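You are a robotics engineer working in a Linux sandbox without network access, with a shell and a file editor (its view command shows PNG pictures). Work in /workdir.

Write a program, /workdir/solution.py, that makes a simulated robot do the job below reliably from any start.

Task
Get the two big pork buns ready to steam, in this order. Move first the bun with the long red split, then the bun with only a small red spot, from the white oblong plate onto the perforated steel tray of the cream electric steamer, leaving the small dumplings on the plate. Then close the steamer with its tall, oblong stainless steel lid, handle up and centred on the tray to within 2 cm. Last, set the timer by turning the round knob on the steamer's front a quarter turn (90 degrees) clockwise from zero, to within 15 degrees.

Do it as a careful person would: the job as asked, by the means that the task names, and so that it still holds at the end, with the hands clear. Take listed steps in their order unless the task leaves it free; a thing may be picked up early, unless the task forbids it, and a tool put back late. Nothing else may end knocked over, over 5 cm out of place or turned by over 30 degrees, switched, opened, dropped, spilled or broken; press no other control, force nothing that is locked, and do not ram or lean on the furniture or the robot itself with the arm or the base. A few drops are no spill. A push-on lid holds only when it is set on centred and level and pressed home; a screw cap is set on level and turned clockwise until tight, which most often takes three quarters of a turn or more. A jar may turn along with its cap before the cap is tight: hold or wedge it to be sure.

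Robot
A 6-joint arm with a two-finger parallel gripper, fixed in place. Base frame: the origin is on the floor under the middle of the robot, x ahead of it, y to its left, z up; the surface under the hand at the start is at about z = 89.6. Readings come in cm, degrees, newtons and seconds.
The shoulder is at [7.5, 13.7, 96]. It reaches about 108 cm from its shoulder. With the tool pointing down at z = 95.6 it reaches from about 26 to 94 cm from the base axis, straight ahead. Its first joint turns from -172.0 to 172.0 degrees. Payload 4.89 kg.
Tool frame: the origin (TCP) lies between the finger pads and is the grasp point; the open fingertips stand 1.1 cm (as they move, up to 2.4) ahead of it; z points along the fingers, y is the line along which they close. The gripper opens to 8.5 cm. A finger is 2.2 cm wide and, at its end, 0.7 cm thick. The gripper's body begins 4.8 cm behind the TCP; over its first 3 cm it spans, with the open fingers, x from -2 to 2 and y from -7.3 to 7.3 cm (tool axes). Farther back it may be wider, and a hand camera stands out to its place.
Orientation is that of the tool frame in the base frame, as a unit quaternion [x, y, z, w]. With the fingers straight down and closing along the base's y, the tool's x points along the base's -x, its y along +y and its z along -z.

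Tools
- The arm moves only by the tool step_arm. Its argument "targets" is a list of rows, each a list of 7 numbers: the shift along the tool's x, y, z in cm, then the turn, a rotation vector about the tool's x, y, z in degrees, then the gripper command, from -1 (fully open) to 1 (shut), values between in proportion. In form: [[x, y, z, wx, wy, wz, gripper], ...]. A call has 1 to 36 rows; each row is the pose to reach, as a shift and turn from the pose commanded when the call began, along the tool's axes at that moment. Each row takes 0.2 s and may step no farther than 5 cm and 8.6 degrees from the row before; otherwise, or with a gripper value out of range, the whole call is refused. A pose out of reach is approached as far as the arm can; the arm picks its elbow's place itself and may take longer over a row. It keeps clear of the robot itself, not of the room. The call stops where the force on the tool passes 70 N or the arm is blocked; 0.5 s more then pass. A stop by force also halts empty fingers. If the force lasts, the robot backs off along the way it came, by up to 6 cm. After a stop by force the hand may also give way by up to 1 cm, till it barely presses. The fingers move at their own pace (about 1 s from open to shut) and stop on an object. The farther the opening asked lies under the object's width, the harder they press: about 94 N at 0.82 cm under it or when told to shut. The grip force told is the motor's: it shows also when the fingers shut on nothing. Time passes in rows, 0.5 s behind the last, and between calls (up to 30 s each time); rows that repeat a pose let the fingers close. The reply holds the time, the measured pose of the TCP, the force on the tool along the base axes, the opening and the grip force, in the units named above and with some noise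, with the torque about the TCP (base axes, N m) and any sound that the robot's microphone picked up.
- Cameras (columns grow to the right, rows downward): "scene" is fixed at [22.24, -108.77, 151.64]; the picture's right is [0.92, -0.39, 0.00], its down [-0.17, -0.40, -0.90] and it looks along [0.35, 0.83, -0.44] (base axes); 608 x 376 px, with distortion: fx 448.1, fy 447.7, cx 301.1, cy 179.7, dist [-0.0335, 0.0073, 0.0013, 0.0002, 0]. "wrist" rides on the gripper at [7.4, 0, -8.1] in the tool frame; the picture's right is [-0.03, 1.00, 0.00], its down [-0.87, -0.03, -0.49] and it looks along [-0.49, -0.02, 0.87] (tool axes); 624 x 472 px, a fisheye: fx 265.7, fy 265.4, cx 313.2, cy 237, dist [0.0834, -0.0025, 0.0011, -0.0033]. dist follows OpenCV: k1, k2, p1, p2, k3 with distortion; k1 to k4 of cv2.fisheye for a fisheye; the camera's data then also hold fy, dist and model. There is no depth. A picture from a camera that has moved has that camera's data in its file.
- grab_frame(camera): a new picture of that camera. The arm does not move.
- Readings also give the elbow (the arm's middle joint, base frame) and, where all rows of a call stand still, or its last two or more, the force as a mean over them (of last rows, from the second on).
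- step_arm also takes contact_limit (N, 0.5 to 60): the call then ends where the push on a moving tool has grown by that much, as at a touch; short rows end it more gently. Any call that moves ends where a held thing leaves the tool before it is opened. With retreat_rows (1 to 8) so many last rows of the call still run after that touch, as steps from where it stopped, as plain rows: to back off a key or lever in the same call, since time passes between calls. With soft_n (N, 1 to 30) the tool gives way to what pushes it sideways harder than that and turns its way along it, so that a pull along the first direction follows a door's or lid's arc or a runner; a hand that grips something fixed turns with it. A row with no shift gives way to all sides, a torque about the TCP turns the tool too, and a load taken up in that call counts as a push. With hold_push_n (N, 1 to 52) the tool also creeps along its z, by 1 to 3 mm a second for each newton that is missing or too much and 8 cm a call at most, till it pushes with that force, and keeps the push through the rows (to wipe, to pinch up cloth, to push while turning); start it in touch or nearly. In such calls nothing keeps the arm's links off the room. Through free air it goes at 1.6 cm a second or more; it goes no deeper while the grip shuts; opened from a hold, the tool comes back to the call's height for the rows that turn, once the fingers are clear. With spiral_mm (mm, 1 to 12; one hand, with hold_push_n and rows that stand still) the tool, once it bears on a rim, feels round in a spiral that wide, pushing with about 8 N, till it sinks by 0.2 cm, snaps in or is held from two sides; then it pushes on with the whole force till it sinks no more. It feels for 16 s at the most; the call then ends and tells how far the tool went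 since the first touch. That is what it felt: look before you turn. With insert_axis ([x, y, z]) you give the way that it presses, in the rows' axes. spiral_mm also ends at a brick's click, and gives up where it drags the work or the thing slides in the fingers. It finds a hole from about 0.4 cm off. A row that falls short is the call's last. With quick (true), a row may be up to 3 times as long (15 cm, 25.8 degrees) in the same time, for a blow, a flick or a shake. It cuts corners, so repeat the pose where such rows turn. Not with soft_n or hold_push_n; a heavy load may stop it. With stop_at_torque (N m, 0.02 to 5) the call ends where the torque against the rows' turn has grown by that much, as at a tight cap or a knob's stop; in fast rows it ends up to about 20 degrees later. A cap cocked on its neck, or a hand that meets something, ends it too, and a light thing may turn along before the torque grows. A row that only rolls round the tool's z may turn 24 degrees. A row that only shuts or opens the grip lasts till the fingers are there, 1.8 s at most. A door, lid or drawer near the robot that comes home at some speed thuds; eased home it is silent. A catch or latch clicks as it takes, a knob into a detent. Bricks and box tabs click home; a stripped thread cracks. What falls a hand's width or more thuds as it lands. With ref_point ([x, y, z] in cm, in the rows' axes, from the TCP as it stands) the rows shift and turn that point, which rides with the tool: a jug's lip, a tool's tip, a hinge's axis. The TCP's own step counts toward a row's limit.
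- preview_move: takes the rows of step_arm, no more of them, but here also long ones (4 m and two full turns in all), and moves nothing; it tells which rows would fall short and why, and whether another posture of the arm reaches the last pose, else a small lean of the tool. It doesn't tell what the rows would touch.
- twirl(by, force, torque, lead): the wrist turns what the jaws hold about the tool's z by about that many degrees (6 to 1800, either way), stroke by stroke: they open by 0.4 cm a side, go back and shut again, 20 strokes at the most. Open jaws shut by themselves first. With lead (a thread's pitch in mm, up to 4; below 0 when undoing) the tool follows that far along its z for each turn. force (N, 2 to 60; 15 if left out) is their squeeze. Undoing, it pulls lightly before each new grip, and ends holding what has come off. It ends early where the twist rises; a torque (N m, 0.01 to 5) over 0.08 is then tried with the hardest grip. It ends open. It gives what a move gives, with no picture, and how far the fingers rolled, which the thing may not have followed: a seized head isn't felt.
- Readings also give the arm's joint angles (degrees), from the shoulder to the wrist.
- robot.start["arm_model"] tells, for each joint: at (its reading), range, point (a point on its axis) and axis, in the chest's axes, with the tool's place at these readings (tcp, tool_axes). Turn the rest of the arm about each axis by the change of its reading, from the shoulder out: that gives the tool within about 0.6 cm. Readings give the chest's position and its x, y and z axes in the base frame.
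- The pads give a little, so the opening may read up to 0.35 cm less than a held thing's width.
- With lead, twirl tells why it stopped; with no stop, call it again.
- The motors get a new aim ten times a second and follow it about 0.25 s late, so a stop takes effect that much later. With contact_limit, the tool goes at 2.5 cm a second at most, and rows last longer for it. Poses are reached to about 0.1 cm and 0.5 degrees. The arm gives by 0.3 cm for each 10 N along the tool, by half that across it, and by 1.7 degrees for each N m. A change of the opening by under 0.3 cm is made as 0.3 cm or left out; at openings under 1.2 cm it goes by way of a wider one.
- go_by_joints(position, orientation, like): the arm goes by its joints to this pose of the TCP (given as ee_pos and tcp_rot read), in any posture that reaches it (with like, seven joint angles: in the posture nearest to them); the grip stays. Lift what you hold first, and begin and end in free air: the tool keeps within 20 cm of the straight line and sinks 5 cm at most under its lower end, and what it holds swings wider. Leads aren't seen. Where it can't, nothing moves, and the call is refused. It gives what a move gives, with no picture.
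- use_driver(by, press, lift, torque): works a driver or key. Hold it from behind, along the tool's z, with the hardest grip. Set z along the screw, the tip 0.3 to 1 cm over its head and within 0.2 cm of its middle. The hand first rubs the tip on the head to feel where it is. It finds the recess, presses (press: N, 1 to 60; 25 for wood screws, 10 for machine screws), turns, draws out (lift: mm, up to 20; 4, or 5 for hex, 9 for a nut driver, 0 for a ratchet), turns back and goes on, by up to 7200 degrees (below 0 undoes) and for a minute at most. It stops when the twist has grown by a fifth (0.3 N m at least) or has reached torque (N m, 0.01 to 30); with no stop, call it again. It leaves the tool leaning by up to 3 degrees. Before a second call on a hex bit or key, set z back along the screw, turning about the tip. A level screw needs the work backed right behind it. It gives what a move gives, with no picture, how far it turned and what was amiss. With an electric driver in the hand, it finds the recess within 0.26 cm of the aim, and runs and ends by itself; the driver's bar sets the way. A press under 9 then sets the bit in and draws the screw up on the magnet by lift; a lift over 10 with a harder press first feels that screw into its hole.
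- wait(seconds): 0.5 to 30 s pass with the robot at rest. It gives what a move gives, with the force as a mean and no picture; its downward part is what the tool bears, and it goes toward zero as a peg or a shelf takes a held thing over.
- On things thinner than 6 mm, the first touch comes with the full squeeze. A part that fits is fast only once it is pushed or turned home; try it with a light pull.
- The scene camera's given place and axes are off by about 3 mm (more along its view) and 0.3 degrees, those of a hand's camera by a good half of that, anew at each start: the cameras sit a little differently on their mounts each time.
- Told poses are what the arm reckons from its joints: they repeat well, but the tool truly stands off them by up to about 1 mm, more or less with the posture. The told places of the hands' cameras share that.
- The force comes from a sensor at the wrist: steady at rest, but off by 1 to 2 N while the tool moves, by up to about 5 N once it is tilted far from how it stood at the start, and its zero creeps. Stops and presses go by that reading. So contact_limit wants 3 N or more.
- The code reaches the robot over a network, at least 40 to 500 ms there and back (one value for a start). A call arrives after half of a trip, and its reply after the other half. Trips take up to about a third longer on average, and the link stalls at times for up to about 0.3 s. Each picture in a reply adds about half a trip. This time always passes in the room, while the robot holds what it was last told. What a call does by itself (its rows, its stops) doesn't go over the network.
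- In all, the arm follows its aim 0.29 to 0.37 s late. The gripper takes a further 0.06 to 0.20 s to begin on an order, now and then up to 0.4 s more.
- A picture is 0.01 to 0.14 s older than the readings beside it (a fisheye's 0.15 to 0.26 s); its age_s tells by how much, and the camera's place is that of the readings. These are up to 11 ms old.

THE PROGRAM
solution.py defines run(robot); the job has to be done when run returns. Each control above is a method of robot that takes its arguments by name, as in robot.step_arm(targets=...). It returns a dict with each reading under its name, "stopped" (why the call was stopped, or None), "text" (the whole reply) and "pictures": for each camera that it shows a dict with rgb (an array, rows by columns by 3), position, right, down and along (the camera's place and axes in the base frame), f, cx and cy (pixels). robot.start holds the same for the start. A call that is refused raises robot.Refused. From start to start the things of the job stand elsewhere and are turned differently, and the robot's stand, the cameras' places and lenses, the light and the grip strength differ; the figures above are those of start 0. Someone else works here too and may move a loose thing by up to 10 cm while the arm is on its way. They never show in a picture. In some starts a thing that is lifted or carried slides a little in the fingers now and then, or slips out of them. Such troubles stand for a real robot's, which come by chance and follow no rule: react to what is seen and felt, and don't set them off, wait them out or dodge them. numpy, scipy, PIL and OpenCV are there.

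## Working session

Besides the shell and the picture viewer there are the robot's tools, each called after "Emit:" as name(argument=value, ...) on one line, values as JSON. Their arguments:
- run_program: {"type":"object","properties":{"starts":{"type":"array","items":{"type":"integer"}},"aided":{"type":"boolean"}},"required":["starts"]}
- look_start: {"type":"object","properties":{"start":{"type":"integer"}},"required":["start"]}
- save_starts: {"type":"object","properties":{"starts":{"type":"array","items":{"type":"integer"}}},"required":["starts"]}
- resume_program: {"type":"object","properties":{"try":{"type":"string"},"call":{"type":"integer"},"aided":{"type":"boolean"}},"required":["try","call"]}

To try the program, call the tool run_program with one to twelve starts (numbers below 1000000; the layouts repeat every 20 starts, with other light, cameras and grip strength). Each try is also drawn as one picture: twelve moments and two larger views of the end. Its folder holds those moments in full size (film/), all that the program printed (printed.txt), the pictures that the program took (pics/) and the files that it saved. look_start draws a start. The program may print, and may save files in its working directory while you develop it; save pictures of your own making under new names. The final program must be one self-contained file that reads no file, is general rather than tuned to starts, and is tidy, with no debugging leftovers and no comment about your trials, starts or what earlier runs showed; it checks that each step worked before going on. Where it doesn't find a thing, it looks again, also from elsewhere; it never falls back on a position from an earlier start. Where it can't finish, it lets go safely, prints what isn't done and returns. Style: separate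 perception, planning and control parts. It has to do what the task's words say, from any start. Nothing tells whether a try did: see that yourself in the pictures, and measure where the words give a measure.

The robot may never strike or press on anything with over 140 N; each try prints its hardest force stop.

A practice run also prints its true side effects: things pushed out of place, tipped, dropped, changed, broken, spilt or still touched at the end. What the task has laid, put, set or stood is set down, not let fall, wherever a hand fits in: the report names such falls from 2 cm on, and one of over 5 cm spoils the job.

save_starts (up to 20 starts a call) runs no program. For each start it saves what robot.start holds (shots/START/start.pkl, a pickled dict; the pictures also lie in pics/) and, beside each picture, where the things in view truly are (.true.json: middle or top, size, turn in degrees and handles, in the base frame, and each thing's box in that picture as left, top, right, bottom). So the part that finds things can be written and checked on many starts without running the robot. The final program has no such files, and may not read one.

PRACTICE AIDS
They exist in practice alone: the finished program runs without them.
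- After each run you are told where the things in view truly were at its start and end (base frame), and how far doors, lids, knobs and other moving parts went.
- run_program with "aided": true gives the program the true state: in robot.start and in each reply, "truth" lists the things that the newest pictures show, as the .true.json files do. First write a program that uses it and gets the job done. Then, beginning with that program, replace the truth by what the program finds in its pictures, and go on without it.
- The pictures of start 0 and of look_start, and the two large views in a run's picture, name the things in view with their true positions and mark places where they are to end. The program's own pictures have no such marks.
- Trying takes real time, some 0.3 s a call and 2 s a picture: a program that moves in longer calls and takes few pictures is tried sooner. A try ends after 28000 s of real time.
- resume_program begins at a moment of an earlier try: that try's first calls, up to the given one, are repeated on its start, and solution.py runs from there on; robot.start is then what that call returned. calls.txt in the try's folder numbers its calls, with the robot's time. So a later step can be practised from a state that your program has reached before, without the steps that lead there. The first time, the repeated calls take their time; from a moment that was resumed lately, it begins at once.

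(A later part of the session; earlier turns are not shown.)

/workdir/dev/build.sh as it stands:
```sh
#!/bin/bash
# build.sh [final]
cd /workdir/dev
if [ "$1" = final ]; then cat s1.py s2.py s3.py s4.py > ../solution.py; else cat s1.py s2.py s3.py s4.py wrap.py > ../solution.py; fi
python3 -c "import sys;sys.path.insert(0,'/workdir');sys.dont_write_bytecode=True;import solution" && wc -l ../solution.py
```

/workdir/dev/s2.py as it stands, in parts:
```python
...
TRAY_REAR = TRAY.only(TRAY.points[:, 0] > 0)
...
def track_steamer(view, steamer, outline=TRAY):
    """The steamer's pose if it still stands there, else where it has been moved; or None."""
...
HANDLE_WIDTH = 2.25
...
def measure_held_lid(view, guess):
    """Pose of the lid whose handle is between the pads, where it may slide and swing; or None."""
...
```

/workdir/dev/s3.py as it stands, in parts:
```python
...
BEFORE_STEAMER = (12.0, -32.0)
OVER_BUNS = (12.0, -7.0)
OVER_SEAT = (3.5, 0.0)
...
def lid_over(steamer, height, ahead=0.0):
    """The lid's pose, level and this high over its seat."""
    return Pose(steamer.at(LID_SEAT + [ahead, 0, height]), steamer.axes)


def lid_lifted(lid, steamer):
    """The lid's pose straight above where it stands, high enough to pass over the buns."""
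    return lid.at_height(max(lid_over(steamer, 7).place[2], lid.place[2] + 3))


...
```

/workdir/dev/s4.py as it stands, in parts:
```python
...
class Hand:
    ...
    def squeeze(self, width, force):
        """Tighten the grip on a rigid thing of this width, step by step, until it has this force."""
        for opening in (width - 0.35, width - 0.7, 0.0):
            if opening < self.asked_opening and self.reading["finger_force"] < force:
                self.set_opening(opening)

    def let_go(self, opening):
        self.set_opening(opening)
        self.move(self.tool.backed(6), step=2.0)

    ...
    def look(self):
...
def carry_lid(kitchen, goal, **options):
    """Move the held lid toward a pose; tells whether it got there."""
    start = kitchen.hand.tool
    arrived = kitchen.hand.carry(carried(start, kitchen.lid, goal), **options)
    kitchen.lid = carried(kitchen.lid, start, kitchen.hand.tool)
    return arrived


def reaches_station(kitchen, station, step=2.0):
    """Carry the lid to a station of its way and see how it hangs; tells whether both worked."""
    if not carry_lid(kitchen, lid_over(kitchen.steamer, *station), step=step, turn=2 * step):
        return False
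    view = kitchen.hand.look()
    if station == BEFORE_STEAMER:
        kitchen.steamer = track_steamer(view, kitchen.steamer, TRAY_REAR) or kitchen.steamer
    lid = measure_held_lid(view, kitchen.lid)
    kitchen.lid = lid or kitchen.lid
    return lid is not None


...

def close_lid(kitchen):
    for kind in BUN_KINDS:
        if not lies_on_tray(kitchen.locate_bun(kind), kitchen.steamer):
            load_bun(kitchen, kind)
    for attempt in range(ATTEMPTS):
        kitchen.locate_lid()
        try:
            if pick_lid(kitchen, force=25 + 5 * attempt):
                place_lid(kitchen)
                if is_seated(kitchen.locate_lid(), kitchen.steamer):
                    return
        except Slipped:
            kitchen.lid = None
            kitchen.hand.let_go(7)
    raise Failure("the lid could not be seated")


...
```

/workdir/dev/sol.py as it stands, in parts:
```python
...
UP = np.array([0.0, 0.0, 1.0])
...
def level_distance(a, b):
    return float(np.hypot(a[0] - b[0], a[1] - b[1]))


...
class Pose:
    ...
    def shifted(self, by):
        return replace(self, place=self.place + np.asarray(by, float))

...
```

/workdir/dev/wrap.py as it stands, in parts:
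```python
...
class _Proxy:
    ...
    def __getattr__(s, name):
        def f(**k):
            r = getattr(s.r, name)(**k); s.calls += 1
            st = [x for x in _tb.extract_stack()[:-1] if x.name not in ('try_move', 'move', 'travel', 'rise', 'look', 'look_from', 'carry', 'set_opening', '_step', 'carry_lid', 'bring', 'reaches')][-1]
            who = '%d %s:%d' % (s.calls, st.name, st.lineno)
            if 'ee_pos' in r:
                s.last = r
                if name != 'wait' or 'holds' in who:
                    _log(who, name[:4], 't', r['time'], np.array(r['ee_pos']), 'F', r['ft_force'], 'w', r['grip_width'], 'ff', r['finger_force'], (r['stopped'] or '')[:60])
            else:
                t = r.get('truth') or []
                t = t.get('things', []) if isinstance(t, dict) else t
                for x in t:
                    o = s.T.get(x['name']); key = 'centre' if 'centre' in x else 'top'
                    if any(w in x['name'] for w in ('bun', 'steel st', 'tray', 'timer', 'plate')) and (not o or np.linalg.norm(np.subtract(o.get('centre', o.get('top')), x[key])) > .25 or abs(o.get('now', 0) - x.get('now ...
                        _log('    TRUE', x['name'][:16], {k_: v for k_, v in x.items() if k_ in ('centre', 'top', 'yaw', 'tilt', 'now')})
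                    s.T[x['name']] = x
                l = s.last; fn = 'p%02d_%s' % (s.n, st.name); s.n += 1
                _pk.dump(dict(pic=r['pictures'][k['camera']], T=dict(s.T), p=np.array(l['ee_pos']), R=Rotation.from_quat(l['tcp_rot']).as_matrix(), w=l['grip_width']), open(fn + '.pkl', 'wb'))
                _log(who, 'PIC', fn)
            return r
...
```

View /workdir/runs/010_start28/film.png

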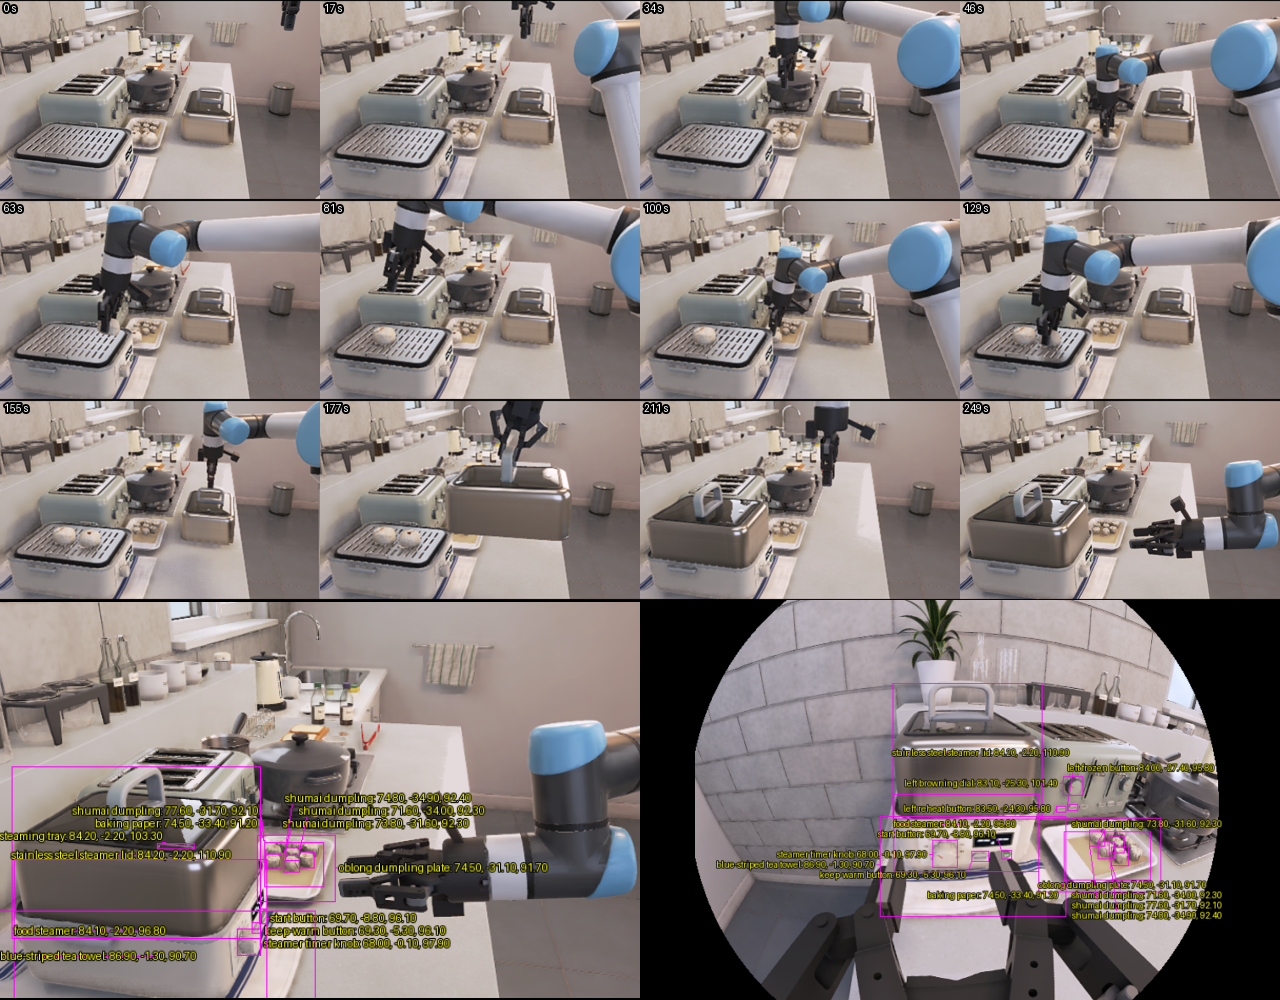

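```bash
cd /workdir/dev && python3 - <<'E'
s=open('s4.py').read()
i=s.index('def reaches_station(');j=s.index('def close_lid(')
s=s[:i]+'''def sees_held_lid(kitchen, view):
    """Record how the lid hangs in the fingers; tells whether the view shows it."""
    lid = measure_held_lid(view, kitchen.lid)
    kitchen.lid = lid or kitchen.lid
    return lid is not None


def seat_lid(kitchen):
    """Lower the lid until it rests; where it stops short of its seat, line it up anew."""
    steamer = kitchen.steamer
    for tries_left in (2, 1, 0):
        carry_lid(kitchen, lid_over(steamer, *OVER_SEAT), step=1.0, turn=2.0)
        sees_held_lid(kitchen, kitchen.hand.look())
        carry_lid(kitchen, lid_over(steamer, 2.5), step=0.5, turn=2.0, contact_limit=8)
        carry_lid(kitchen, lid_over(steamer, -1), step=0.3, contact_limit=8)
        if kitchen.lid.place[2] < lid_over(steamer, 0.6).place[2] or not tries_left:
            return
        carry_lid(kitchen, kitchen.lid.shifted(1.5 * UP), step=1.0)


def place_lid(kitchen):
    """Carry the held lid into its seat, or back to where it stood if the way fails."""
    hand, home = kitchen.hand, kitchen.lid

    def swing_to(goal):
        return carry_lid(kitchen, goal, step=2.0, turn=4.0)

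    carry_lid(kitchen, home.shifted(1.5 * UP), step=0.75)
    hand.squeeze(HANDLE_WIDTH, 3.5 * hand.load)
    way = [lid_lifted(home, kitchen.steamer)]
    swing_to(way[0])
    if level_distance(home.place, kitchen.steamer.place) > 15:
        way.append(lid_over(kitchen.steamer, *BEFORE_STEAMER))
        swing_to(way[1])
        view = hand.look()
        kitchen.steamer = track_steamer(view, kitchen.steamer, TRAY_REAR) or kitchen.steamer
        sees_held_lid(kitchen, view)
    if swing_to(lid_over(kitchen.steamer, *OVER_BUNS)) and sees_held_lid(kitchen, hand.look()):
        seat_lid(kitchen)
    else:
        for goal in [*reversed(way), home.shifted(6 * UP)]:
            swing_to(goal)
        carry_lid(kitchen, home.shifted(-UP), step=0.4, contact_limit=8)
    hand.let_go(7)


'''+s[j:]
open('s4.py','w').write(s)
E
sed -i "s/'bring', 'reaches')/'bring', 'reaches', 'swing_to')/" wrap.py; ./build.sh
cat > sm.py <<'E'
# summary of unusual events per run
import re,glob,sys,numpy as np
for f in sorted(f for a in sys.argv[1:] for f in glob.glob(f'/workdir/runs/{a}*/log.txt')):
    L=open(f).read().splitlines();T='\n'.join(L)
    held=re.findall(r'measure_held_lid (?:P\(.*t([\d.]+)\)|None) s([\d.]+)',T)
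    sq=re.findall(r'squeeze.* ff ([\d.]+)',T)
    W=[-float(x) for x in re.findall(r'place_lid.* F \[.*, (-?[\d.]+)\]',T)]
    none=re.findall(r'^\s+(\w+) None',T,re.M)
    stops=re.findall(r'^(\d+) (\w+):.*stopped in row \d+: (.{0,14})',T,re.M)
    fb=[float(x) for x in re.findall(r'fit_bun.* l([-\d.]+)',T)]
    print(f.split('/')[-2],'held',' '.join('%s/%s'%(a,b[1:]) for a,b in held),'grip',' '.join(x.split('.')[0] for x in sq),'W%.0f'%np.median(W or [0]),'bunfit',len(fb),min(fb or [0]),'knob',' '.join(re.findall(r'read_timer (\S+?)[. ]',T)),'none',none,'stops',[(a,b) if 'force' in c else (a,b,c) for a,b,c in stops if not(b=='seat_lid' and 'force' in c)])
E
```

```text
1285 ../solution.py
```

Emit:
run_program(starts=[40,44,45,46,47,49,50,51,57,58,59,63], aided=true)

```text
start 40: the program ran to its end; ended at 216 s after 132 calls; force stops 0; side effects: none; picture: runs/011_start40/film.png
truly, at the start (base frame, cm): split pork bun middle [69.5, -22.8, 91.8]; steaming tray top [84.1, 1.1, 102.3], turned 93.0 degrees; round pork bun middle [75.4, -22.6, 91.7]; stainless steel steamer lid middle [46.7, -57.7, 98.2], turned 13.0 degrees; steamer timer knob middle [68.0, 3.8, 96.9], turned to 0.0 degrees (shut 0.0, open 270.0)
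truly, at the end (base frame, cm): stainless steel steamer lid middle [84.0, 1.1, 109.9], turned 93.0 degrees; steamer timer knob middle [67.9, 3.9, 96.9], turned to 89.8 degrees (shut 0.0, open 270.0); keep-warm button middle [69.0, -1.3, 95.1], slid to -0.0 (shut 0.0, open 0.2); start button middle [69.2, -4.8, 95.1], slid to -0.0 (shut 0.0, open 0.2); food steamer middle [84.0, 1.1, 95.8], turned -87.0 degrees; blue-striped tea towel middle [86.8, 1.8, 89.7], its own corners [[61.8, 14.5, 89.6], [62.1, 13.9, 89.8], [109.9, 17.3, 89.7], [109.8, 17.6, 89.6]], 51% lying open; left browning dial middle [82.0, -22.0, 100.3], turned to 48.0 degrees (shut 0.0, open 240.0); left reheat button middle [82.5, -20.9, 94.7], slid to -0.0 (shut 0.0, open 0.2); shumai dumpling middle [72.4, -27.9, 91.3]; oblong dumpling plate middle [73.2, -27.3, 90.7], turned -84.0 degrees; shumai dumpling middle [70.2, -30.1, 91.3]; baking paper middle [73.1, -29.6, 90.2], its own corners [[67.0, -22.4, 90.3], [68.7, -37.8, 90.8], [79.1, -36.8, 90.6], [77.6, -21.3, 90.2]], 100% lying open; left frozen button middle [82.8, -24.1, 94.7], slid to -0.0 (shut 0.0, open 0.2); shumai dumpling middle [76.3, -28.0, 91.1]; shumai dumpling middle [73.3, -31.2, 91.4]; shumai dumpling middle [70.4, -34.2, 91.3]
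truly, parts that move: steamer timer knob turns from 0 (shut) to 270 (open) degrees: 0 at the start, 0 to 90.4 on the way, 89.8 at the end; start button slides from 0 (shut) to 2 (open) mm: -0 at the start, -0 to -0 on the way, -0 at the end; keep-warm button slides from 0 (shut) to 2 (open) mm: -0 at the start, -0 to -0 on the way, -0 at the end; left browning dial turns from 0 (shut) to 240 (open) degrees: 48 at the start, 48 to 48 on the way, 48 at the end; left reheat button slides from 0 (shut) to 2 (open) mm: -0 at the start, -0 to -0 on the way, -0 at the end; left toaster lever slides from 0 (shut) to 64 (open) mm: -0 at the start, -0 to -0 on the way, -0 at the end; left frozen button slides from 0 (shut) to 2 (open) mm: -0 at the start, -0 to -0 on the way, -0 at the end; left stop button slides from 0 (shut) to 2 (open) mm: -0 at the start, -0 to -0 on the way, -0 at the end
Done: move the bun with the long split onto the tray
Done: move the bun with the small spot onto the tray
Done: close the steamer
Done: set the timer

start 44: the program ran to its end; ended at 242 s after 126 calls; force stops 0; side effects: none; picture: runs/011_start44/film.png
truly, at the start (base frame, cm): split pork bun middle [71.6, -27.8, 92.2]; steaming tray top [86.1, -3.9, 102.7], turned 93.0 degrees; round pork bun middle [77.4, -27.6, 92.1]; stainless steel steamer lid middle [46.9, -46.5, 98.5], turned -3.0 degrees; steamer timer knob middle [70.0, -1.2, 97.3], turned to 0.0 degrees (shut 0.0, open 270.0)
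truly, at the end (base frame, cm): stainless steel steamer lid middle [86.0, -3.9, 110.2], turned 93.0 degrees; steamer timer knob middle [70.0, -1.1, 97.2], turned to 92.4 degrees (shut 0.0, open 270.0); keep-warm button middle [71.1, -6.3, 95.4], slid to -0.0 (shut 0.0, open 0.2); start button middle [71.3, -9.8, 95.4], slid to -0.0 (shut 0.0, open 0.2); food steamer middle [86.0, -3.9, 96.2], turned -87.0 degrees; top left unit drawer middle [61.8, -17.3, 76.9], slid to 0.0 (shut 0.0, open 47.5); blue-striped tea towel middle [88.8, -3.2, 90.1], its own corners [[63.9, 9.6, 90.0], [64.2, 8.9, 90.2], [112.0, 12.3, 90.1], [111.9, 12.6, 90.0]], 51% lying open; left browning dial middle [84.1, -27.0, 100.7], turned to 48.0 degrees (shut 0.0, open 240.0); left reheat button middle [84.5, -25.9, 95.1], slid to -0.0 (shut 0.0, open 0.2); shumai dumpling middle [74.4, -32.9, 91.7]; oblong dumpling plate middle [75.2, -32.3, 91.0], turned -84.0 degrees; shumai dumpling middle [72.2, -35.1, 91.7]; baking paper middle [75.1, -34.6, 90.6], its own corners [[69.1, -27.4, 90.8], [70.7, -42.8, 91.2], [81.2, -41.8, 90.9], [79.6, -26.3, 90.6]], 100% lying open; left frozen button middle [84.9, -29.1, 95.1], slid to -0.0 (shut 0.0, open 0.2); shumai dumpling middle [78.4, -33.1, 91.5]; shumai dumpling middle [75.4, -36.2, 91.8]
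truly, parts that move: steamer timer knob turns from 0 (shut) to 270 (open) degrees: 0 at the start, 0 to 92.4 on the way, 92.4 at the end; keep-warm button slides from 0 (shut) to 2 (open) mm: -0 at the start, -0 to -0 on the way, -0 at the end; start button slides from 0 (shut) to 2 (open) mm: -0 at the start, -0 to -0 on the way, -0 at the end; left browning dial turns from 0 (shut) to 240 (open) degrees: 48 at the start, 48 to 48 on the way, 48 at the end; left reheat button slides from 0 (shut) to 2 (open) mm: -0 at the start, -0 to -0 on the way, -0 at the end; left toaster lever slides from 0 (shut) to 64 (open) mm: -0 at the start, -0 to -0 on the way, -0 at the end; left frozen button slides from 0 (shut) to 2 (open) mm: -0 at the start, -0 to -0 on the way, -0 at the end; left stop button slides from 0 (shut) to 2 (open) mm: -0 at the start, -0 to -0 on the way, -0 at the end
Done: move the bun with the long split onto the tray
Done: move the bun with the small spot onto the tray
Done: close the steamer
Done: set the timer

start 45: the program ran to its end; ended at 223 s after 127 calls; force stops 0; side effects: none; picture: runs/011_start45/film.png
truly, at the start (base frame, cm): split pork bun middle [76.5, -25.2, 91.5]; steaming tray top [89.8, -0.6, 102.0], turned 96.0 degrees; round pork bun middle [82.3, -24.7, 91.4]; stainless steel steamer lid middle [56.5, -29.8, 97.8], turned 6.0 degrees; steamer timer knob middle [73.6, 1.3, 96.6], turned to 0.0 degrees (shut 0.0, open 270.0)
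truly, at the end (base frame, cm): stainless steel steamer lid middle [89.8, -0.6, 109.5], turned 96.0 degrees; steamer timer knob middle [73.6, 1.3, 96.5], turned to 89.8 degrees (shut 0.0, open 270.0); keep-warm button middle [74.9, -3.9, 94.7], slid to -0.0 (shut 0.0, open 0.2); start button middle [75.3, -7.3, 94.7], slid to -0.0 (shut 0.0, open 0.2); food steamer middle [89.7, -0.6, 95.5], turned -84.0 degrees; blue-striped tea towel middle [92.5, 0.3, 89.4], its own corners [[66.9, 11.7, 89.3], [67.2, 11.1, 89.5], [114.8, 16.9, 89.4], [114.6, 17.2, 89.3]], 51% lying open; left browning dial middle [88.9, -23.8, 100.0], turned to 48.0 degrees (shut 0.0, open 240.0); left reheat button middle [89.3, -22.7, 94.4], slid to -0.0 (shut 0.0, open 0.2); shumai dumpling middle [79.6, -30.1, 91.0]; oblong dumpling plate middle [80.4, -29.6, 90.4], turned -81.0 degrees; shumai dumpling middle [77.5, -32.5, 91.0]; baking paper middle [80.4, -31.8, 89.9], its own corners [[74.0, -24.9, 90.0], [76.4, -40.3, 90.4], [86.8, -38.7, 90.2], [84.5, -23.3, 89.9]], 100% lying open; left frozen button middle [89.9, -25.9, 94.4], slid to -0.0 (shut 0.0, open 0.2); shumai dumpling middle [83.5, -30.1, 90.8]; shumai dumpling middle [80.7, -33.4, 91.1]; shumai dumpling middle [78.0, -36.6, 91.0]
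truly, parts that move: steamer timer knob turns from 0 (shut) to 270 (open) degrees: 0 at the start, 0 to 89.8 on the way, 89.8 at the end; keep-warm button slides from 0 (shut) to 2 (open) mm: -0 at the start, -0 to -0 on the way, -0 at the end; start button slides from 0 (shut) to 2 (open) mm: -0 at the start, -0 to -0 on the way, -0 at the end; left browning dial turns from 0 (shut) to 240 (open) degrees: 48 at the start, 48 to 48 on the way, 48 at the end; left reheat button slides from 0 (shut) to 2 (open) mm: -0 at the start, -0 to -0 on the way, -0 at the end; left toaster lever slides from 0 (shut) to 64 (open) mm: -0 at the start, -0 to -0 on the way, -0 at the end; left frozen button slides from 0 (shut) to 2 (open) mm: -0 at the start, -0 to -0 on the way, -0 at the end; left stop button slides from 0 (shut) to 2 (open) mm: -0 at the start, -0 to -0 on the way, -0 at the end
Done: move the bun with the long split onto the tray
Done: move the bun with the small spot onto the tray
Done: close the steamer
Done: set the timer

start 46: the program ran to its end; ended at 224 s after 127 calls; force stops 0; side effects: none; picture: runs/011_start46/film.png
truly, at the start (base frame, cm): split pork bun middle [68.8, -21.4, 93.1]; steaming tray top [82.4, 3.1, 103.5], turned 95.0 degrees; round pork bun middle [74.6, -20.9, 92.9]; stainless steel steamer lid middle [46.7, -58.4, 99.4], turned -5.0 degrees; steamer timer knob middle [66.2, 5.2, 98.1], turned to 0.0 degrees (shut 0.0, open 270.0)
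truly, at the end (base frame, cm): stainless steel steamer lid middle [82.3, 3.1, 111.1], turned 95.0 degrees; steamer timer knob middle [66.2, 5.2, 98.1], turned to 90.3 degrees (shut 0.0, open 270.0); keep-warm button middle [67.4, 0.0, 96.3], slid to -0.0 (shut 0.0, open 0.2); food steamer middle [82.3, 3.1, 97.0], turned -85.0 degrees; blue-striped tea towel middle [85.1, 3.9, 90.9], its own corners [[59.7, 15.6, 90.8], [59.9, 15.0, 91.0], [107.6, 20.3, 90.9], [107.4, 20.5, 90.8]], 51% lying open; left browning dial middle [81.2, -20.1, 101.6], turned to 48.0 degrees (shut 0.0, open 240.0); left reheat button middle [81.6, -19.0, 96.0], slid to -0.0 (shut 0.0, open 0.2); shumai dumpling middle [71.8, -26.3, 92.5]; oblong dumpling plate middle [72.6, -25.8, 91.9], turned -82.0 degrees; shumai dumpling middle [69.7, -28.7, 92.5]; baking paper middle [72.6, -28.0, 91.4], its own corners [[66.3, -21.1, 91.6], [68.4, -36.5, 91.7], [78.9, -35.0, 91.4], [76.7, -19.6, 91.4]], 100% lying open; shumai dumpling middle [75.7, -26.4, 92.3]; left frozen button middle [82.1, -22.2, 96.0], slid to -0.0 (shut 0.0, open 0.2); shumai dumpling middle [72.9, -29.6, 92.6]; shumai dumpling middle [70.1, -32.8, 92.5]
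truly, parts that move: steamer timer knob turns from 0 (shut) to 270 (open) degrees: 0 at the start, 0 to 90.9 on the way, 90.3 at the end; start button slides from 0 (shut) to 2 (open) mm: -0 at the start, -0 to -0 on the way, -0 at the end; keep-warm button slides from 0 (shut) to 2 (open) mm: -0 at the start, -0 to -0 on the way, -0 at the end; left browning dial turns from 0 (shut) to 240 (open) degrees: 48 at the start, 48 to 48 on the way, 48 at the end; left reheat button slides from 0 (shut) to 2 (open) mm: -0 at the start, -0 to -0 on the way, -0 at the end; left frozen button slides from 0 (shut) to 2 (open) mm: -0 at the start, -0 to -0 on the way, -0 at the end; left toaster lever slides from 0 (shut) to 64 (open) mm: -0 at the start, -0 to -0 on the way, -0 at the end; left stop button slides from 0 (shut) to 2 (open) mm: -0 at the start, -0 to -0 on the way, -0 at the end
Done: move the bun with the long split onto the tray
Done: move the bun with the small spot onto the tray
Done: close the steamer
Done: set the timer

start 47: the program ran to its end; ended at 205 s after 127 calls; force stops 0; side effects: none; picture: runs/011_start47/film.png
truly, at the start (base frame, cm): split pork bun middle [66.0, -32.1, 91.8]; steaming tray top [83.6, -10.4, 102.2], turned 85.0 degrees; round pork bun middle [71.8, -32.6, 91.7]; stainless steel steamer lid middle [42.6, -51.9, 98.1], turned 0.0 degrees; steamer timer knob middle [68.1, -5.5, 96.8], turned to 0.0 degrees (shut 0.0, open 270.0); start button middle [68.2, -14.2, 95.0], slid to -0.0 (shut 0.0, open 0.2)
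truly, at the end (base frame, cm): stainless steel steamer lid middle [83.6, -10.3, 109.8], turned 85.0 degrees; steamer timer knob middle [68.1, -5.5, 96.8], turned to 90.4 degrees (shut 0.0, open 270.0); keep-warm button middle [68.4, -10.8, 95.0], slid to -0.0 (shut 0.0, open 0.2); start button middle [68.2, -14.2, 95.0], slid to -0.0 (shut 0.0, open 0.2); food steamer middle [83.6, -10.4, 95.8], turned -95.0 degrees; blue-striped tea towel middle [86.4, -10.0, 89.6], its own corners [[63.5, 6.0, 89.6], [63.6, 5.4, 89.8], [111.5, 2.2, 89.7], [111.4, 2.4, 89.6]], 51% lying open; left browning dial middle [78.4, -33.0, 100.3], turned to 48.0 degrees (shut 0.0, open 240.0); left reheat button middle [79.0, -32.0, 94.7], slid to -0.0 (shut 0.0, open 0.2); shumai dumpling middle [68.1, -37.5, 91.3]; oblong dumpling plate middle [68.9, -37.0, 90.6], turned -92.0 degrees; shumai dumpling middle [65.6, -39.4, 91.2]; baking paper middle [68.5, -39.3, 90.2], its own corners [[63.5, -31.3, 90.3], [63.1, -46.8, 90.9], [73.5, -47.2, 90.4], [74.1, -31.7, 90.2]], 100% lying open; left frozen button middle [79.0, -35.2, 94.7], slid to -0.0 (shut 0.0, open 0.2); shumai dumpling middle [71.9, -38.2, 91.1]; shumai dumpling middle [68.6, -40.9, 91.3]; shumai dumpling middle [65.3, -43.5, 91.2]
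truly, parts that move: steamer timer knob turns from 0 (shut) to 270 (open) degrees: 0 at the start, 0 to 90.8 on the way, 90.4 at the end; start button slides from 0 (shut) to 2 (open) mm: -0 at the start, -0 to -0 on the way, -0 at the end; left browning dial turns from 0 (shut) to 240 (open) degrees: 48 at the start, 48 to 48 on the way, 48 at the end; keep-warm button slides from 0 (shut) to 2 (open) mm: -0 at the start, -0 to -0 on the way, -0 at the end; left toaster lever slides from 0 (shut) to 64 (open) mm: -0 at the start, -0 to -0 on the way, -0 at the end; left reheat button slides from 0 (shut) to 2 (open) mm: -0 at the start, -0 to -0 on the way, -0 at the end; left frozen button slides from 0 (shut) to 2 (open) mm: -0 at the start, -0 to -0 on the way, -0 at the end; left stop button slides from 0 (shut) to 2 (open) mm: -0 at the start, -0 to -0 on the way, -0 at the end
Done: move the bun with the long split onto the tray
Done: move the bun with the small spot onto the tray
Done: close the steamer
Done: set the timer

start 49: the program ran to its end; ended at 233 s after 128 calls; force stops 0; side effects: none; picture: runs/011_start49/film.png
truly, at the start (base frame, cm): split pork bun middle [67.6, -23.8, 92.0]; steaming tray top [82.5, -0.1, 102.4], turned 92.0 degrees; round pork bun middle [73.4, -23.6, 91.9]; stainless steel steamer lid middle [44.8, -61.2, 98.3], turned 2.0 degrees; steamer timer knob middle [66.5, 2.9, 97.0], turned to 0.0 degrees (shut 0.0, open 270.0)
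truly, at the end (base frame, cm): stainless steel steamer lid middle [82.5, -0.1, 110.0], turned 92.0 degrees; steamer timer knob middle [66.5, 3.0, 97.0], turned to 90.5 degrees (shut 0.0, open 270.0); keep-warm button middle [67.5, -2.3, 95.2], slid to -0.0 (shut 0.0, open 0.2); food steamer middle [82.5, -0.1, 96.0], turned -88.0 degrees; blue-striped tea towel middle [85.3, 0.6, 89.8], its own corners [[60.6, 13.7, 89.8], [60.8, 13.2, 90.0], [108.7, 15.7, 89.9], [108.6, 15.9, 89.8]], 51% lying open; left browning dial middle [80.1, -23.1, 100.5], turned to 48.0 degrees (shut 0.0, open 240.0); left reheat button middle [80.6, -22.1, 94.9], slid to -0.0 (shut 0.0, open 0.2); shumai dumpling middle [70.4, -28.9, 91.5]; oblong dumpling plate middle [71.1, -28.3, 90.8], turned -85.0 degrees; shumai dumpling middle [68.1, -31.1, 91.5]; baking paper middle [71.0, -30.6, 90.4], its own corners [[65.0, -23.4, 90.6], [66.5, -38.7, 90.8], [77.0, -37.9, 90.6], [75.6, -22.4, 90.4]], 100% lying open; shumai dumpling middle [74.2, -29.1, 91.3]; left frozen button middle [80.9, -25.3, 94.9], slid to -0.0 (shut 0.0, open 0.2); shumai dumpling middle [71.3, -32.2, 91.5]; shumai dumpling middle [68.3, -35.2, 91.4]
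truly, parts that move: steamer timer knob turns from 0 (shut) to 270 (open) degrees: 0 at the start, 0 to 90.8 on the way, 90.5 at the end; start button slides from 0 (shut) to 2 (open) mm: -0 at the start, -0 to -0 on the way, -0 at the end; left browning dial turns from 0 (shut) to 240 (open) degrees: 48 at the start, 48 to 48 on the way, 48 at the end; left reheat button slides from 0 (shut) to 2 (open) mm: -0 at the start, -0 to -0 on the way, -0 at the end; left frozen button slides from 0 (shut) to 2 (open) mm: -0 at the start, -0 to -0 on the way, -0 at the end; left toaster lever slides from 0 (shut) to 64 (open) mm: -0 at the start, -0 to -0 on the way, -0 at the end; left stop button slides from 0 (shut) to 2 (open) mm: -0 at the start, -0 to -0 on the way, -0 at the end; keep-warm button slides from 0 (shut) to 2 (open) mm: -0 at the start, -0 to -0 on the way, -0 at the end
Done: move the bun with the long split onto the tray
Done: move the bun with the small spot onto the tray
Done: close the steamer
Done: set the timer

start 50: the program ran to its end; ended at 230 s after 135 calls; force stops 0; side effects: none; picture: runs/011_start50/film.png
truly, at the start (base frame, cm): split pork bun middle [77.5, -20.0, 91.5]; steaming tray top [91.0, 4.6, 101.9], turned 96.0 degrees; round pork bun middle [83.4, -19.5, 91.3]; stainless steel steamer lid middle [53.1, -41.4, 97.8], turned 6.0 degrees; steamer timer knob middle [74.8, 6.6, 96.5], turned to 0.0 degrees (shut 0.0, open 270.0)
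truly, at the end (base frame, cm): stainless steel steamer lid middle [90.9, 4.5, 109.5], turned 96.0 degrees; steamer timer knob middle [74.7, 6.6, 96.5], turned to 89.7 degrees (shut 0.0, open 270.0); keep-warm button middle [76.0, 1.4, 94.7], slid to -0.0 (shut 0.0, open 0.2); start button middle [76.4, -2.1, 94.7], slid to -0.0 (shut 0.0, open 0.2); food steamer middle [90.8, 4.6, 95.4], turned -84.0 degrees; top left unit drawer middle [67.3, -9.9, 76.2], slid to 0.0 (shut 0.0, open 47.5); blue-striped tea towel middle [93.6, 5.4, 89.3], its own corners [[68.2, 17.0, 89.2], [68.6, 16.3, 89.4], [116.0, 22.0, 89.3], [115.8, 22.2, 89.2]], 51% lying open; left browning dial middle [89.9, -18.6, 100.0], turned to 48.0 degrees (shut 0.0, open 240.0); left reheat button middle [90.4, -17.5, 94.4], slid to -0.0 (shut 0.0, open 0.2); shumai dumpling middle [80.6, -24.9, 90.9]; oblong dumpling plate middle [81.4, -24.3, 90.3], turned -82.0 degrees; shumai dumpling middle [78.5, -27.3, 90.9]; baking paper middle [81.4, -26.6, 89.8], its own corners [[75.0, -19.7, 90.0], [77.3, -35.1, 90.3], [87.8, -33.5, 90.1], [85.4, -18.1, 89.8]], 100% lying open; shumai dumpling middle [84.4, -24.9, 90.7]; left frozen button middle [90.9, -20.7, 94.4], slid to -0.0 (shut 0.0, open 0.2); shumai dumpling middle [81.7, -28.2, 91.0]
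truly, parts that move: steamer timer knob turns from 0 (shut) to 270 (open) degrees: 0 at the start, 0 to 90.9 on the way, 89.7 at the end; start button slides from 0 (shut) to 2 (open) mm: -0 at the start, -0 to -0 on the way, -0 at the end; keep-warm button slides from 0 (shut) to 2 (open) mm: -0 at the start, -0 to -0 on the way, -0 at the end; left browning dial turns from 0 (shut) to 240 (open) degrees: 48 at the start, 48 to 48 on the way, 48 at the end; left reheat button slides from 0 (shut) to 2 (open) mm: -0 at the start, -0 to -0 on the way, -0 at the end; left frozen button slides from 0 (shut) to 2 (open) mm: -0 at the start, -0 to -0 on the way, -0 at the end; left toaster lever slides from 0 (shut) to 64 (open) mm: -0 at the start, -0 to -0 on the way, -0 at the end; left stop button slides from 0 (shut) to 2 (open) mm: -0 at the start, -0 to -0 on the way, -0 at the end
Done: move the bun with the long split onto the tray
Done: move the bun with the small spot onto the tray
Done: close the steamer
Done: set the timer

start 51: the program ran to its end; ended at 259 s after 126 calls; force stops 0; side effects: none; picture: runs/011_start51/film.png
truly, at the start (base frame, cm): split pork bun middle [73.2, -20.1, 92.9]; steaming tray top [87.4, 4.0, 103.4], turned 94.0 degrees; round pork bun middle [79.0, -19.8, 92.8]; stainless steel steamer lid middle [52.9, -46.8, 99.2], turned -1.0 degrees; steamer timer knob middle [71.3, 6.5, 98.0], turned to 0.0 degrees (shut 0.0, open 270.0); start button middle [72.7, -2.2, 96.2], slid to -0.0 (shut 0.0, open 0.2); keep-warm button middle [72.4, 1.3, 96.2], slid to -0.0 (shut 0.0, open 0.2)
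truly, at the end (base frame, cm): stainless steel steamer lid middle [87.3, 3.9, 110.9], turned 94.0 degrees; steamer timer knob middle [71.2, 6.5, 97.9], turned to 90.1 degrees (shut 0.0, open 270.0); keep-warm button middle [72.4, 1.3, 96.1], slid to -0.0 (shut 0.0, open 0.2); start button middle [72.6, -2.2, 96.1], slid to -0.0 (shut 0.0, open 0.2); food steamer middle [87.3, 4.0, 96.9], turned -86.0 degrees; top left unit drawer middle [63.2, -9.7, 77.6], slid to 0.0 (shut 0.0, open 47.5); blue-striped tea towel middle [90.1, 4.7, 90.8], its own corners [[65.0, 17.2, 90.7], [65.2, 16.6, 90.9], [113.1, 20.5, 90.8], [112.9, 20.8, 90.7]], 51% lying open; left browning dial middle [85.6, -19.1, 101.4], turned to 48.0 degrees (shut 0.0, open 240.0); left reheat button middle [86.0, -18.1, 95.8], slid to -0.0 (shut 0.0, open 0.2); shumai dumpling middle [76.1, -25.2, 92.4]; oblong dumpling plate middle [76.8, -24.6, 91.8], turned -84.0 degrees; shumai dumpling middle [73.9, -27.5, 92.4]; baking paper middle [76.8, -26.9, 91.3], its own corners [[70.6, -19.8, 91.5], [72.5, -35.1, 91.8], [82.9, -34.1, 91.5], [81.1, -18.5, 91.3]], 100% lying open; left frozen button middle [86.4, -21.3, 95.8], slid to -0.0 (shut 0.0, open 0.2); shumai dumpling middle [80.0, -25.3, 92.2]; shumai dumpling middle [77.1, -28.5, 92.5]
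truly, parts that move: steamer timer knob turns from 0 (shut) to 270 (open) degrees: 0 at the start, 0 to 90.3 on the way, 90.1 at the end; start button slides from 0 (shut) to 2 (open) mm: -0 at the start, -0 to -0 on the way, -0 at the end; keep-warm button slides from 0 (shut) to 2 (open) mm: -0 at the start, -0 to -0 on the way, -0 at the end; left browning dial turns from 0 (shut) to 240 (open) degrees: 48 at the start, 48 to 48 on the way, 48 at the end; left reheat button slides from 0 (shut) to 2 (open) mm: -0 at the start, -0 to -0 on the way, -0 at the end; left frozen button slides from 0 (shut) to 2 (open) mm: -0 at the start, -0 to -0 on the way, -0 at the end; left toaster lever slides from 0 (shut) to 64 (open) mm: -0 at the start, -0 to -0 on the way, -0 at the end; left stop button slides from 0 (shut) to 2 (open) mm: -0 at the start, -0 to -0 on the way, -0 at the end
Done: move the bun with the long split onto the tray
Done: move the bun with the small spot onto the tray
Done: close the steamer
Done: set the timer

start 57: the program ran to its end; ended at 224 s after 125 calls; force stops 0; side effects: none; picture: runs/011_start57/film.png
truly, at the start (base frame, cm): split pork bun middle [71.8, -26.7, 92.2]; steaming tray top [88.0, -3.9, 102.7], turned 89.0 degrees; round pork bun middle [77.6, -26.9, 92.1]; stainless steel steamer lid middle [46.5, -28.4, 98.5], turned -1.0 degrees; steamer timer knob middle [72.2, 0.0, 97.3], turned to 0.0 degrees (shut 0.0, open 270.0); keep-warm button middle [72.9, -5.3, 95.5], slid to -0.0 (shut 0.0, open 0.2); start button middle [72.8, -8.8, 95.5], slid to -0.0 (shut 0.0, open 0.2)
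truly, at the end (base frame, cm): stainless steel steamer lid middle [88.0, -4.0, 110.2], turned 89.0 degrees; steamer timer knob middle [72.1, 0.0, 97.2], turned to 90.2 degrees (shut 0.0, open 270.0); keep-warm button middle [72.8, -5.3, 95.4], slid to -0.0 (shut 0.0, open 0.2); start button middle [72.8, -8.8, 95.4], slid to -0.0 (shut 0.0, open 0.2); food steamer middle [87.9, -3.9, 96.2], turned -91.0 degrees; top left unit drawer middle [62.8, -15.5, 76.9], slid to 0.0 (shut 0.0, open 47.5); blue-striped tea towel middle [90.8, -3.4, 90.1], its own corners [[66.8, 11.1, 90.0], [67.0, 10.5, 90.2], [115.0, 10.3, 90.1], [114.9, 10.6, 90.0]], 51% lying open; left browning dial middle [84.2, -26.8, 100.7], turned to 48.0 degrees (shut 0.0, open 240.0); shumai dumpling middle [74.2, -32.0, 91.7]; left reheat button middle [84.8, -25.8, 95.1], slid to -0.0 (shut 0.0, open 0.2); oblong dumpling plate middle [75.0, -31.5, 91.0], turned -89.0 degrees; shumai dumpling middle [71.8, -34.1, 91.7]; baking paper middle [74.8, -33.7, 90.6], its own corners [[69.3, -26.1, 90.8], [69.7, -41.7, 90.7], [80.3, -41.4, 90.7], [79.8, -25.8, 90.6]], 100% lying open; left frozen button middle [84.9, -29.0, 95.1], slid to -0.0 (shut 0.0, open 0.2); shumai dumpling middle [78.3, -32.4, 91.5]; shumai dumpling middle [74.9, -35.3, 91.8]
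truly, parts that move: steamer timer knob turns from 0 (shut) to 270 (open) degrees: 0 at the start, 0 to 90.2 on the way, 90.2 at the end; keep-warm button slides from 0 (shut) to 2 (open) mm: -0 at the start, -0 to -0 on the way, -0 at the end; start button slides from 0 (shut) to 2 (open) mm: -0 at the start, -0 to -0 on the way, -0 at the end; left browning dial turns from 0 (shut) to 240 (open) degrees: 48 at the start, 48 to 48 on the way, 48 at the end; left reheat button slides from 0 (shut) to 2 (open) mm: -0 at the start, -0 to -0 on the way, -0 at the end; left toaster lever slides from 0 (shut) to 64 (open) mm: -0 at the start, -0 to -0 on the way, -0 at the end; left frozen button slides from 0 (shut) to 2 (open) mm: -0 at the start, -0 to -0 on the way, -0 at the end; left stop button slides from 0 (shut) to 2 (open) mm: -0 at the start, -0 to -0 on the way, -0 at the end
Done: move the bun with the long split onto the tray
Done: move the bun with the small spot onto the tray
Done: close the steamer
Done: set the timer

start 58: the program ran to its end; ended at 262 s after 128 calls; force stops 0; side effects: none; picture: runs/011_start58/film.png
truly, at the start (base frame, cm): split pork bun middle [68.3, -31.7, 91.4]; steaming tray top [85.0, -9.3, 101.8], turned 88.0 degrees; round pork bun middle [74.2, -32.0, 91.3]; stainless steel steamer lid middle [40.2, -46.8, 97.7], turned -2.0 degrees; steamer timer knob middle [69.3, -5.1, 96.4], turned to 0.0 degrees (shut 0.0, open 270.0)
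truly, at the end (base frame, cm): stainless steel steamer lid middle [85.0, -9.3, 109.4], turned 88.0 degrees; steamer timer knob middle [69.2, -5.0, 96.4], turned to 90.5 degrees (shut 0.0, open 270.0); keep-warm button middle [69.8, -10.3, 94.6], slid to -0.0 (shut 0.0, open 0.2); start button middle [69.7, -13.8, 94.6], slid to -0.0 (shut 0.0, open 0.2); food steamer middle [84.9, -9.2, 95.3], turned -92.0 degrees; top left unit drawer middle [59.6, -20.4, 76.1], slid to 0.0 (shut 0.0, open 47.5); blue-striped tea towel middle [87.8, -8.8, 89.2], its own corners [[64.1, 6.1, 89.2], [64.3, 5.5, 89.3], [112.3, 4.5, 89.3], [112.1, 4.7, 89.2]], 51% lying open; left browning dial middle [80.8, -32.1, 99.9], turned to 48.0 degrees (shut 0.0, open 240.0); left reheat button middle [81.4, -31.1, 94.3], slid to -0.0 (shut 0.0, open 0.2); shumai dumpling middle [70.7, -37.1, 90.9]; oblong dumpling plate middle [71.5, -36.6, 90.2], turned -90.0 degrees; shumai dumpling middle [68.3, -39.1, 90.8]; baking paper middle [71.3, -38.8, 89.8], its own corners [[65.9, -31.1, 89.9], [66.1, -46.6, 90.4], [76.6, -46.5, 90.1], [76.5, -31.0, 89.7]], 100% lying open; left frozen button middle [81.4, -34.3, 94.3], slid to -0.0 (shut 0.0, open 0.2); shumai dumpling middle [74.6, -37.6, 90.7]; shumai dumpling middle [71.3, -40.4, 90.9]
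truly, parts that move: steamer timer knob turns from 0 (shut) to 270 (open) degrees: 0 at the start, 0 to 90.6 on the way, 90.5 at the end; keep-warm button slides from 0 (shut) to 2 (open) mm: -0 at the start, -0 to -0 on the way, -0 at the end; start button slides from 0 (shut) to 2 (open) mm: -0 at the start, -0 to -0 on the way, -0 at the end; left browning dial turns from 0 (shut) to 240 (open) degrees: 48 at the start, 48 to 48 on the way, 48 at the end; left toaster lever slides from 0 (shut) to 64 (open) mm: -0 at the start, -0 to -0 on the way, -0 at the end; left reheat button slides from 0 (shut) to 2 (open) mm: -0 at the start, -0 to -0 on the way, -0 at the end; left frozen button slides from 0 (shut) to 2 (open) mm: -0 at the start, -0 to -0 on the way, -0 at the end; left stop button slides from 0 (shut) to 2 (open) mm: -0 at the start, -0 to -0 on the way, -0 at the end
Done: move the bun with the long split onto the tray
Done: move the bun with the small spot onto the tray
Done: close the steamer
Done: set the timer

start 59: the program ran to its end; ended at 226 s after 136 calls; force stops 0; side effects: none; picture: runs/011_start59/film.png
truly, at the start (base frame, cm): split pork bun middle [74.7, -25.1, 93.0]; steaming tray top [90.2, -1.8, 103.5], turned 91.0 degrees; round pork bun middle [80.5, -25.1, 92.9]; stainless steel steamer lid middle [49.3, -26.4, 99.3], turned -5.0 degrees; steamer timer knob middle [74.2, 1.6, 98.1], turned to 0.0 degrees (shut 0.0, open 270.0)
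truly, at the end (base frame, cm): stainless steel steamer lid middle [90.1, -1.8, 111.0], turned 91.0 degrees; steamer timer knob middle [74.2, 1.7, 98.0], turned to 90.3 degrees (shut 0.0, open 270.0); keep-warm button middle [75.1, -3.6, 96.2], slid to -0.0 (shut 0.0, open 0.2); start button middle [75.1, -7.1, 96.2], slid to -0.0 (shut 0.0, open 0.2); food steamer middle [90.1, -1.8, 97.0], turned -89.0 degrees; blue-striped tea towel middle [92.9, -1.1, 90.8], its own corners [[68.5, 12.6, 90.8], [68.7, 12.0, 91.0], [116.7, 13.4, 90.9], [116.6, 13.7, 90.8]], 51% lying open; left browning dial middle [87.2, -24.8, 101.5], turned to 48.0 degrees (shut 0.0, open 240.0); left reheat button middle [87.7, -23.7, 95.9], slid to -0.0 (shut 0.0, open 0.2); shumai dumpling middle [77.4, -30.3, 92.4]; oblong dumpling plate middle [78.1, -29.7, 91.8], turned -87.0 degrees; shumai dumpling middle [75.0, -32.4, 92.4]; baking paper middle [78.0, -32.0, 91.4], its own corners [[72.2, -24.6, 91.6], [73.2, -40.0, 91.9], [83.8, -39.4, 91.6], [82.7, -23.9, 91.3]], 100% lying open; shumai dumpling middle [81.1, -30.6, 92.3]; left frozen button middle [87.9, -26.9, 95.9], slid to -0.0 (shut 0.0, open 0.2); shumai dumpling middle [78.2, -33.6, 92.5]; shumai dumpling middle [75.1, -36.5, 92.4]
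truly, parts that move: steamer timer knob turns from 0 (shut) to 270 (open) degrees: 0 at the start, 0 to 91.8 on the way, 90.3 at the end; keep-warm button slides from 0 (shut) to 2 (open) mm: -0 at the start, -0 to -0 on the way, -0 at the end; start button slides from 0 (shut) to 2 (open) mm: -0 at the start, -0 to -0 on the way, -0 at the end; left browning dial turns from 0 (shut) to 240 (open) degrees: 48 at the start, 48 to 48 on the way, 48 at the end; left reheat button slides from 0 (shut) to 2 (open) mm: -0 at the start, -0 to -0 on the way, -0 at the end; left toaster lever slides from 0 (shut) to 64 (open) mm: -0 at the start, -0 to -0 on the way, -0 at the end; left frozen button slides from 0 (shut) to 2 (open) mm: -0 at the start, -0 to -0 on the way, -0 at the end; left stop button slides from 0 (shut) to 2 (open) mm: -0 at the start, -0 to -0 on the way, -0 at the end
Done: move the bun with the long split onto the tray
Done: move the bun with the small spot onto the tray
Done: close the steamer
Done: set the timer

start 63: the program ran to its end; ended at 235 s after 126 calls; force stops 0; side effects: none; picture: runs/011_start63/film.png
truly, at the start (base frame, cm): split pork bun middle [63.9, -34.7, 91.4]; steaming tray top [82.3, -13.6, 101.8], turned 84.0 degrees; round pork bun middle [69.7, -35.4, 91.2]; stainless steel steamer lid middle [36.7, -71.0, 97.7], turned -7.0 degrees; steamer timer knob middle [66.9, -8.2, 96.4], turned to 0.0 degrees (shut 0.0, open 270.0)
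truly, at the end (base frame, cm): stainless steel steamer lid middle [82.2, -13.4, 109.8], turned 85.0 degrees; steamer timer knob middle [66.9, -8.2, 96.4], turned to 90.4 degrees (shut 0.0, open 270.0); keep-warm button middle [67.1, -13.5, 94.6], slid to -0.0 (shut 0.0, open 0.2); food steamer middle [82.2, -13.6, 95.3], turned -97.0 degrees; blue-striped tea towel middle [85.1, -13.3, 89.2], its own corners [[62.7, 3.5, 89.2], [62.8, 2.8, 89.3], [110.6, -2.0, 89.3], [110.5, -1.8, 89.2]], 51% lying open; left browning dial middle [76.3, -36.0, 99.9], turned to 48.0 degrees (shut 0.0, open 240.0); shumai dumpling middle [65.9, -40.2, 90.8]; left reheat button middle [77.0, -35.1, 94.3], slid to -0.0 (shut 0.0, open 0.2); oblong dumpling plate middle [66.7, -39.8, 90.2], turned -94.0 degrees; shumai dumpling middle [63.3, -42.0, 90.8]; baking paper middle [66.3, -42.0, 89.8], its own corners [[61.5, -33.9, 90.0], [60.5, -49.2, 90.2], [71.0, -50.2, 89.9], [72.1, -34.6, 89.7]], 100% lying open; shumai dumpling middle [69.6, -41.0, 90.7]; left frozen button middle [76.8, -38.2, 94.3], slid to -0.0 (shut 0.0, open 0.2); shumai dumpling middle [66.2, -43.6, 90.9]; shumai dumpling middle [62.9, -46.1, 90.8]; left stop button middle [76.6, -41.4, 94.3], slid to -0.0 (shut 0.0, open 0.2)
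truly, parts that move: steamer timer knob turns from 0 (shut) to 270 (open) degrees: 0 at the start, 0 to 90.9 on the way, 90.4 at the end; start button slides from 0 (shut) to 2 (open) mm: -0 at the start, -0 to -0 on the way, -0 at the end; left browning dial turns from 0 (shut) to 240 (open) degrees: 48 at the start, 48 to 48 on the way, 48 at the end; keep-warm button slides from 0 (shut) to 2 (open) mm: -0 at the start, -0 to -0 on the way, -0 at the end; left toaster lever slides from 0 (shut) to 64 (open) mm: -0 at the start, -0 to -0 on the way, -0 at the end; left reheat button slides from 0 (shut) to 2 (open) mm: -0 at the start, -0 to -0 on the way, -0 at the end; left frozen button slides from 0 (shut) to 2 (open) mm: -0 at the start, -0 to -0 on the way, -0 at the end; left stop button slides from 0 (shut) to 2 (open) mm: -0 at the start, -0 to -0 on the way, -0 at the end
Done: move the bun with the long split onto the tray
Done: move the bun with the small spot onto the tray
Done: close the steamer
Done: set the timer
```

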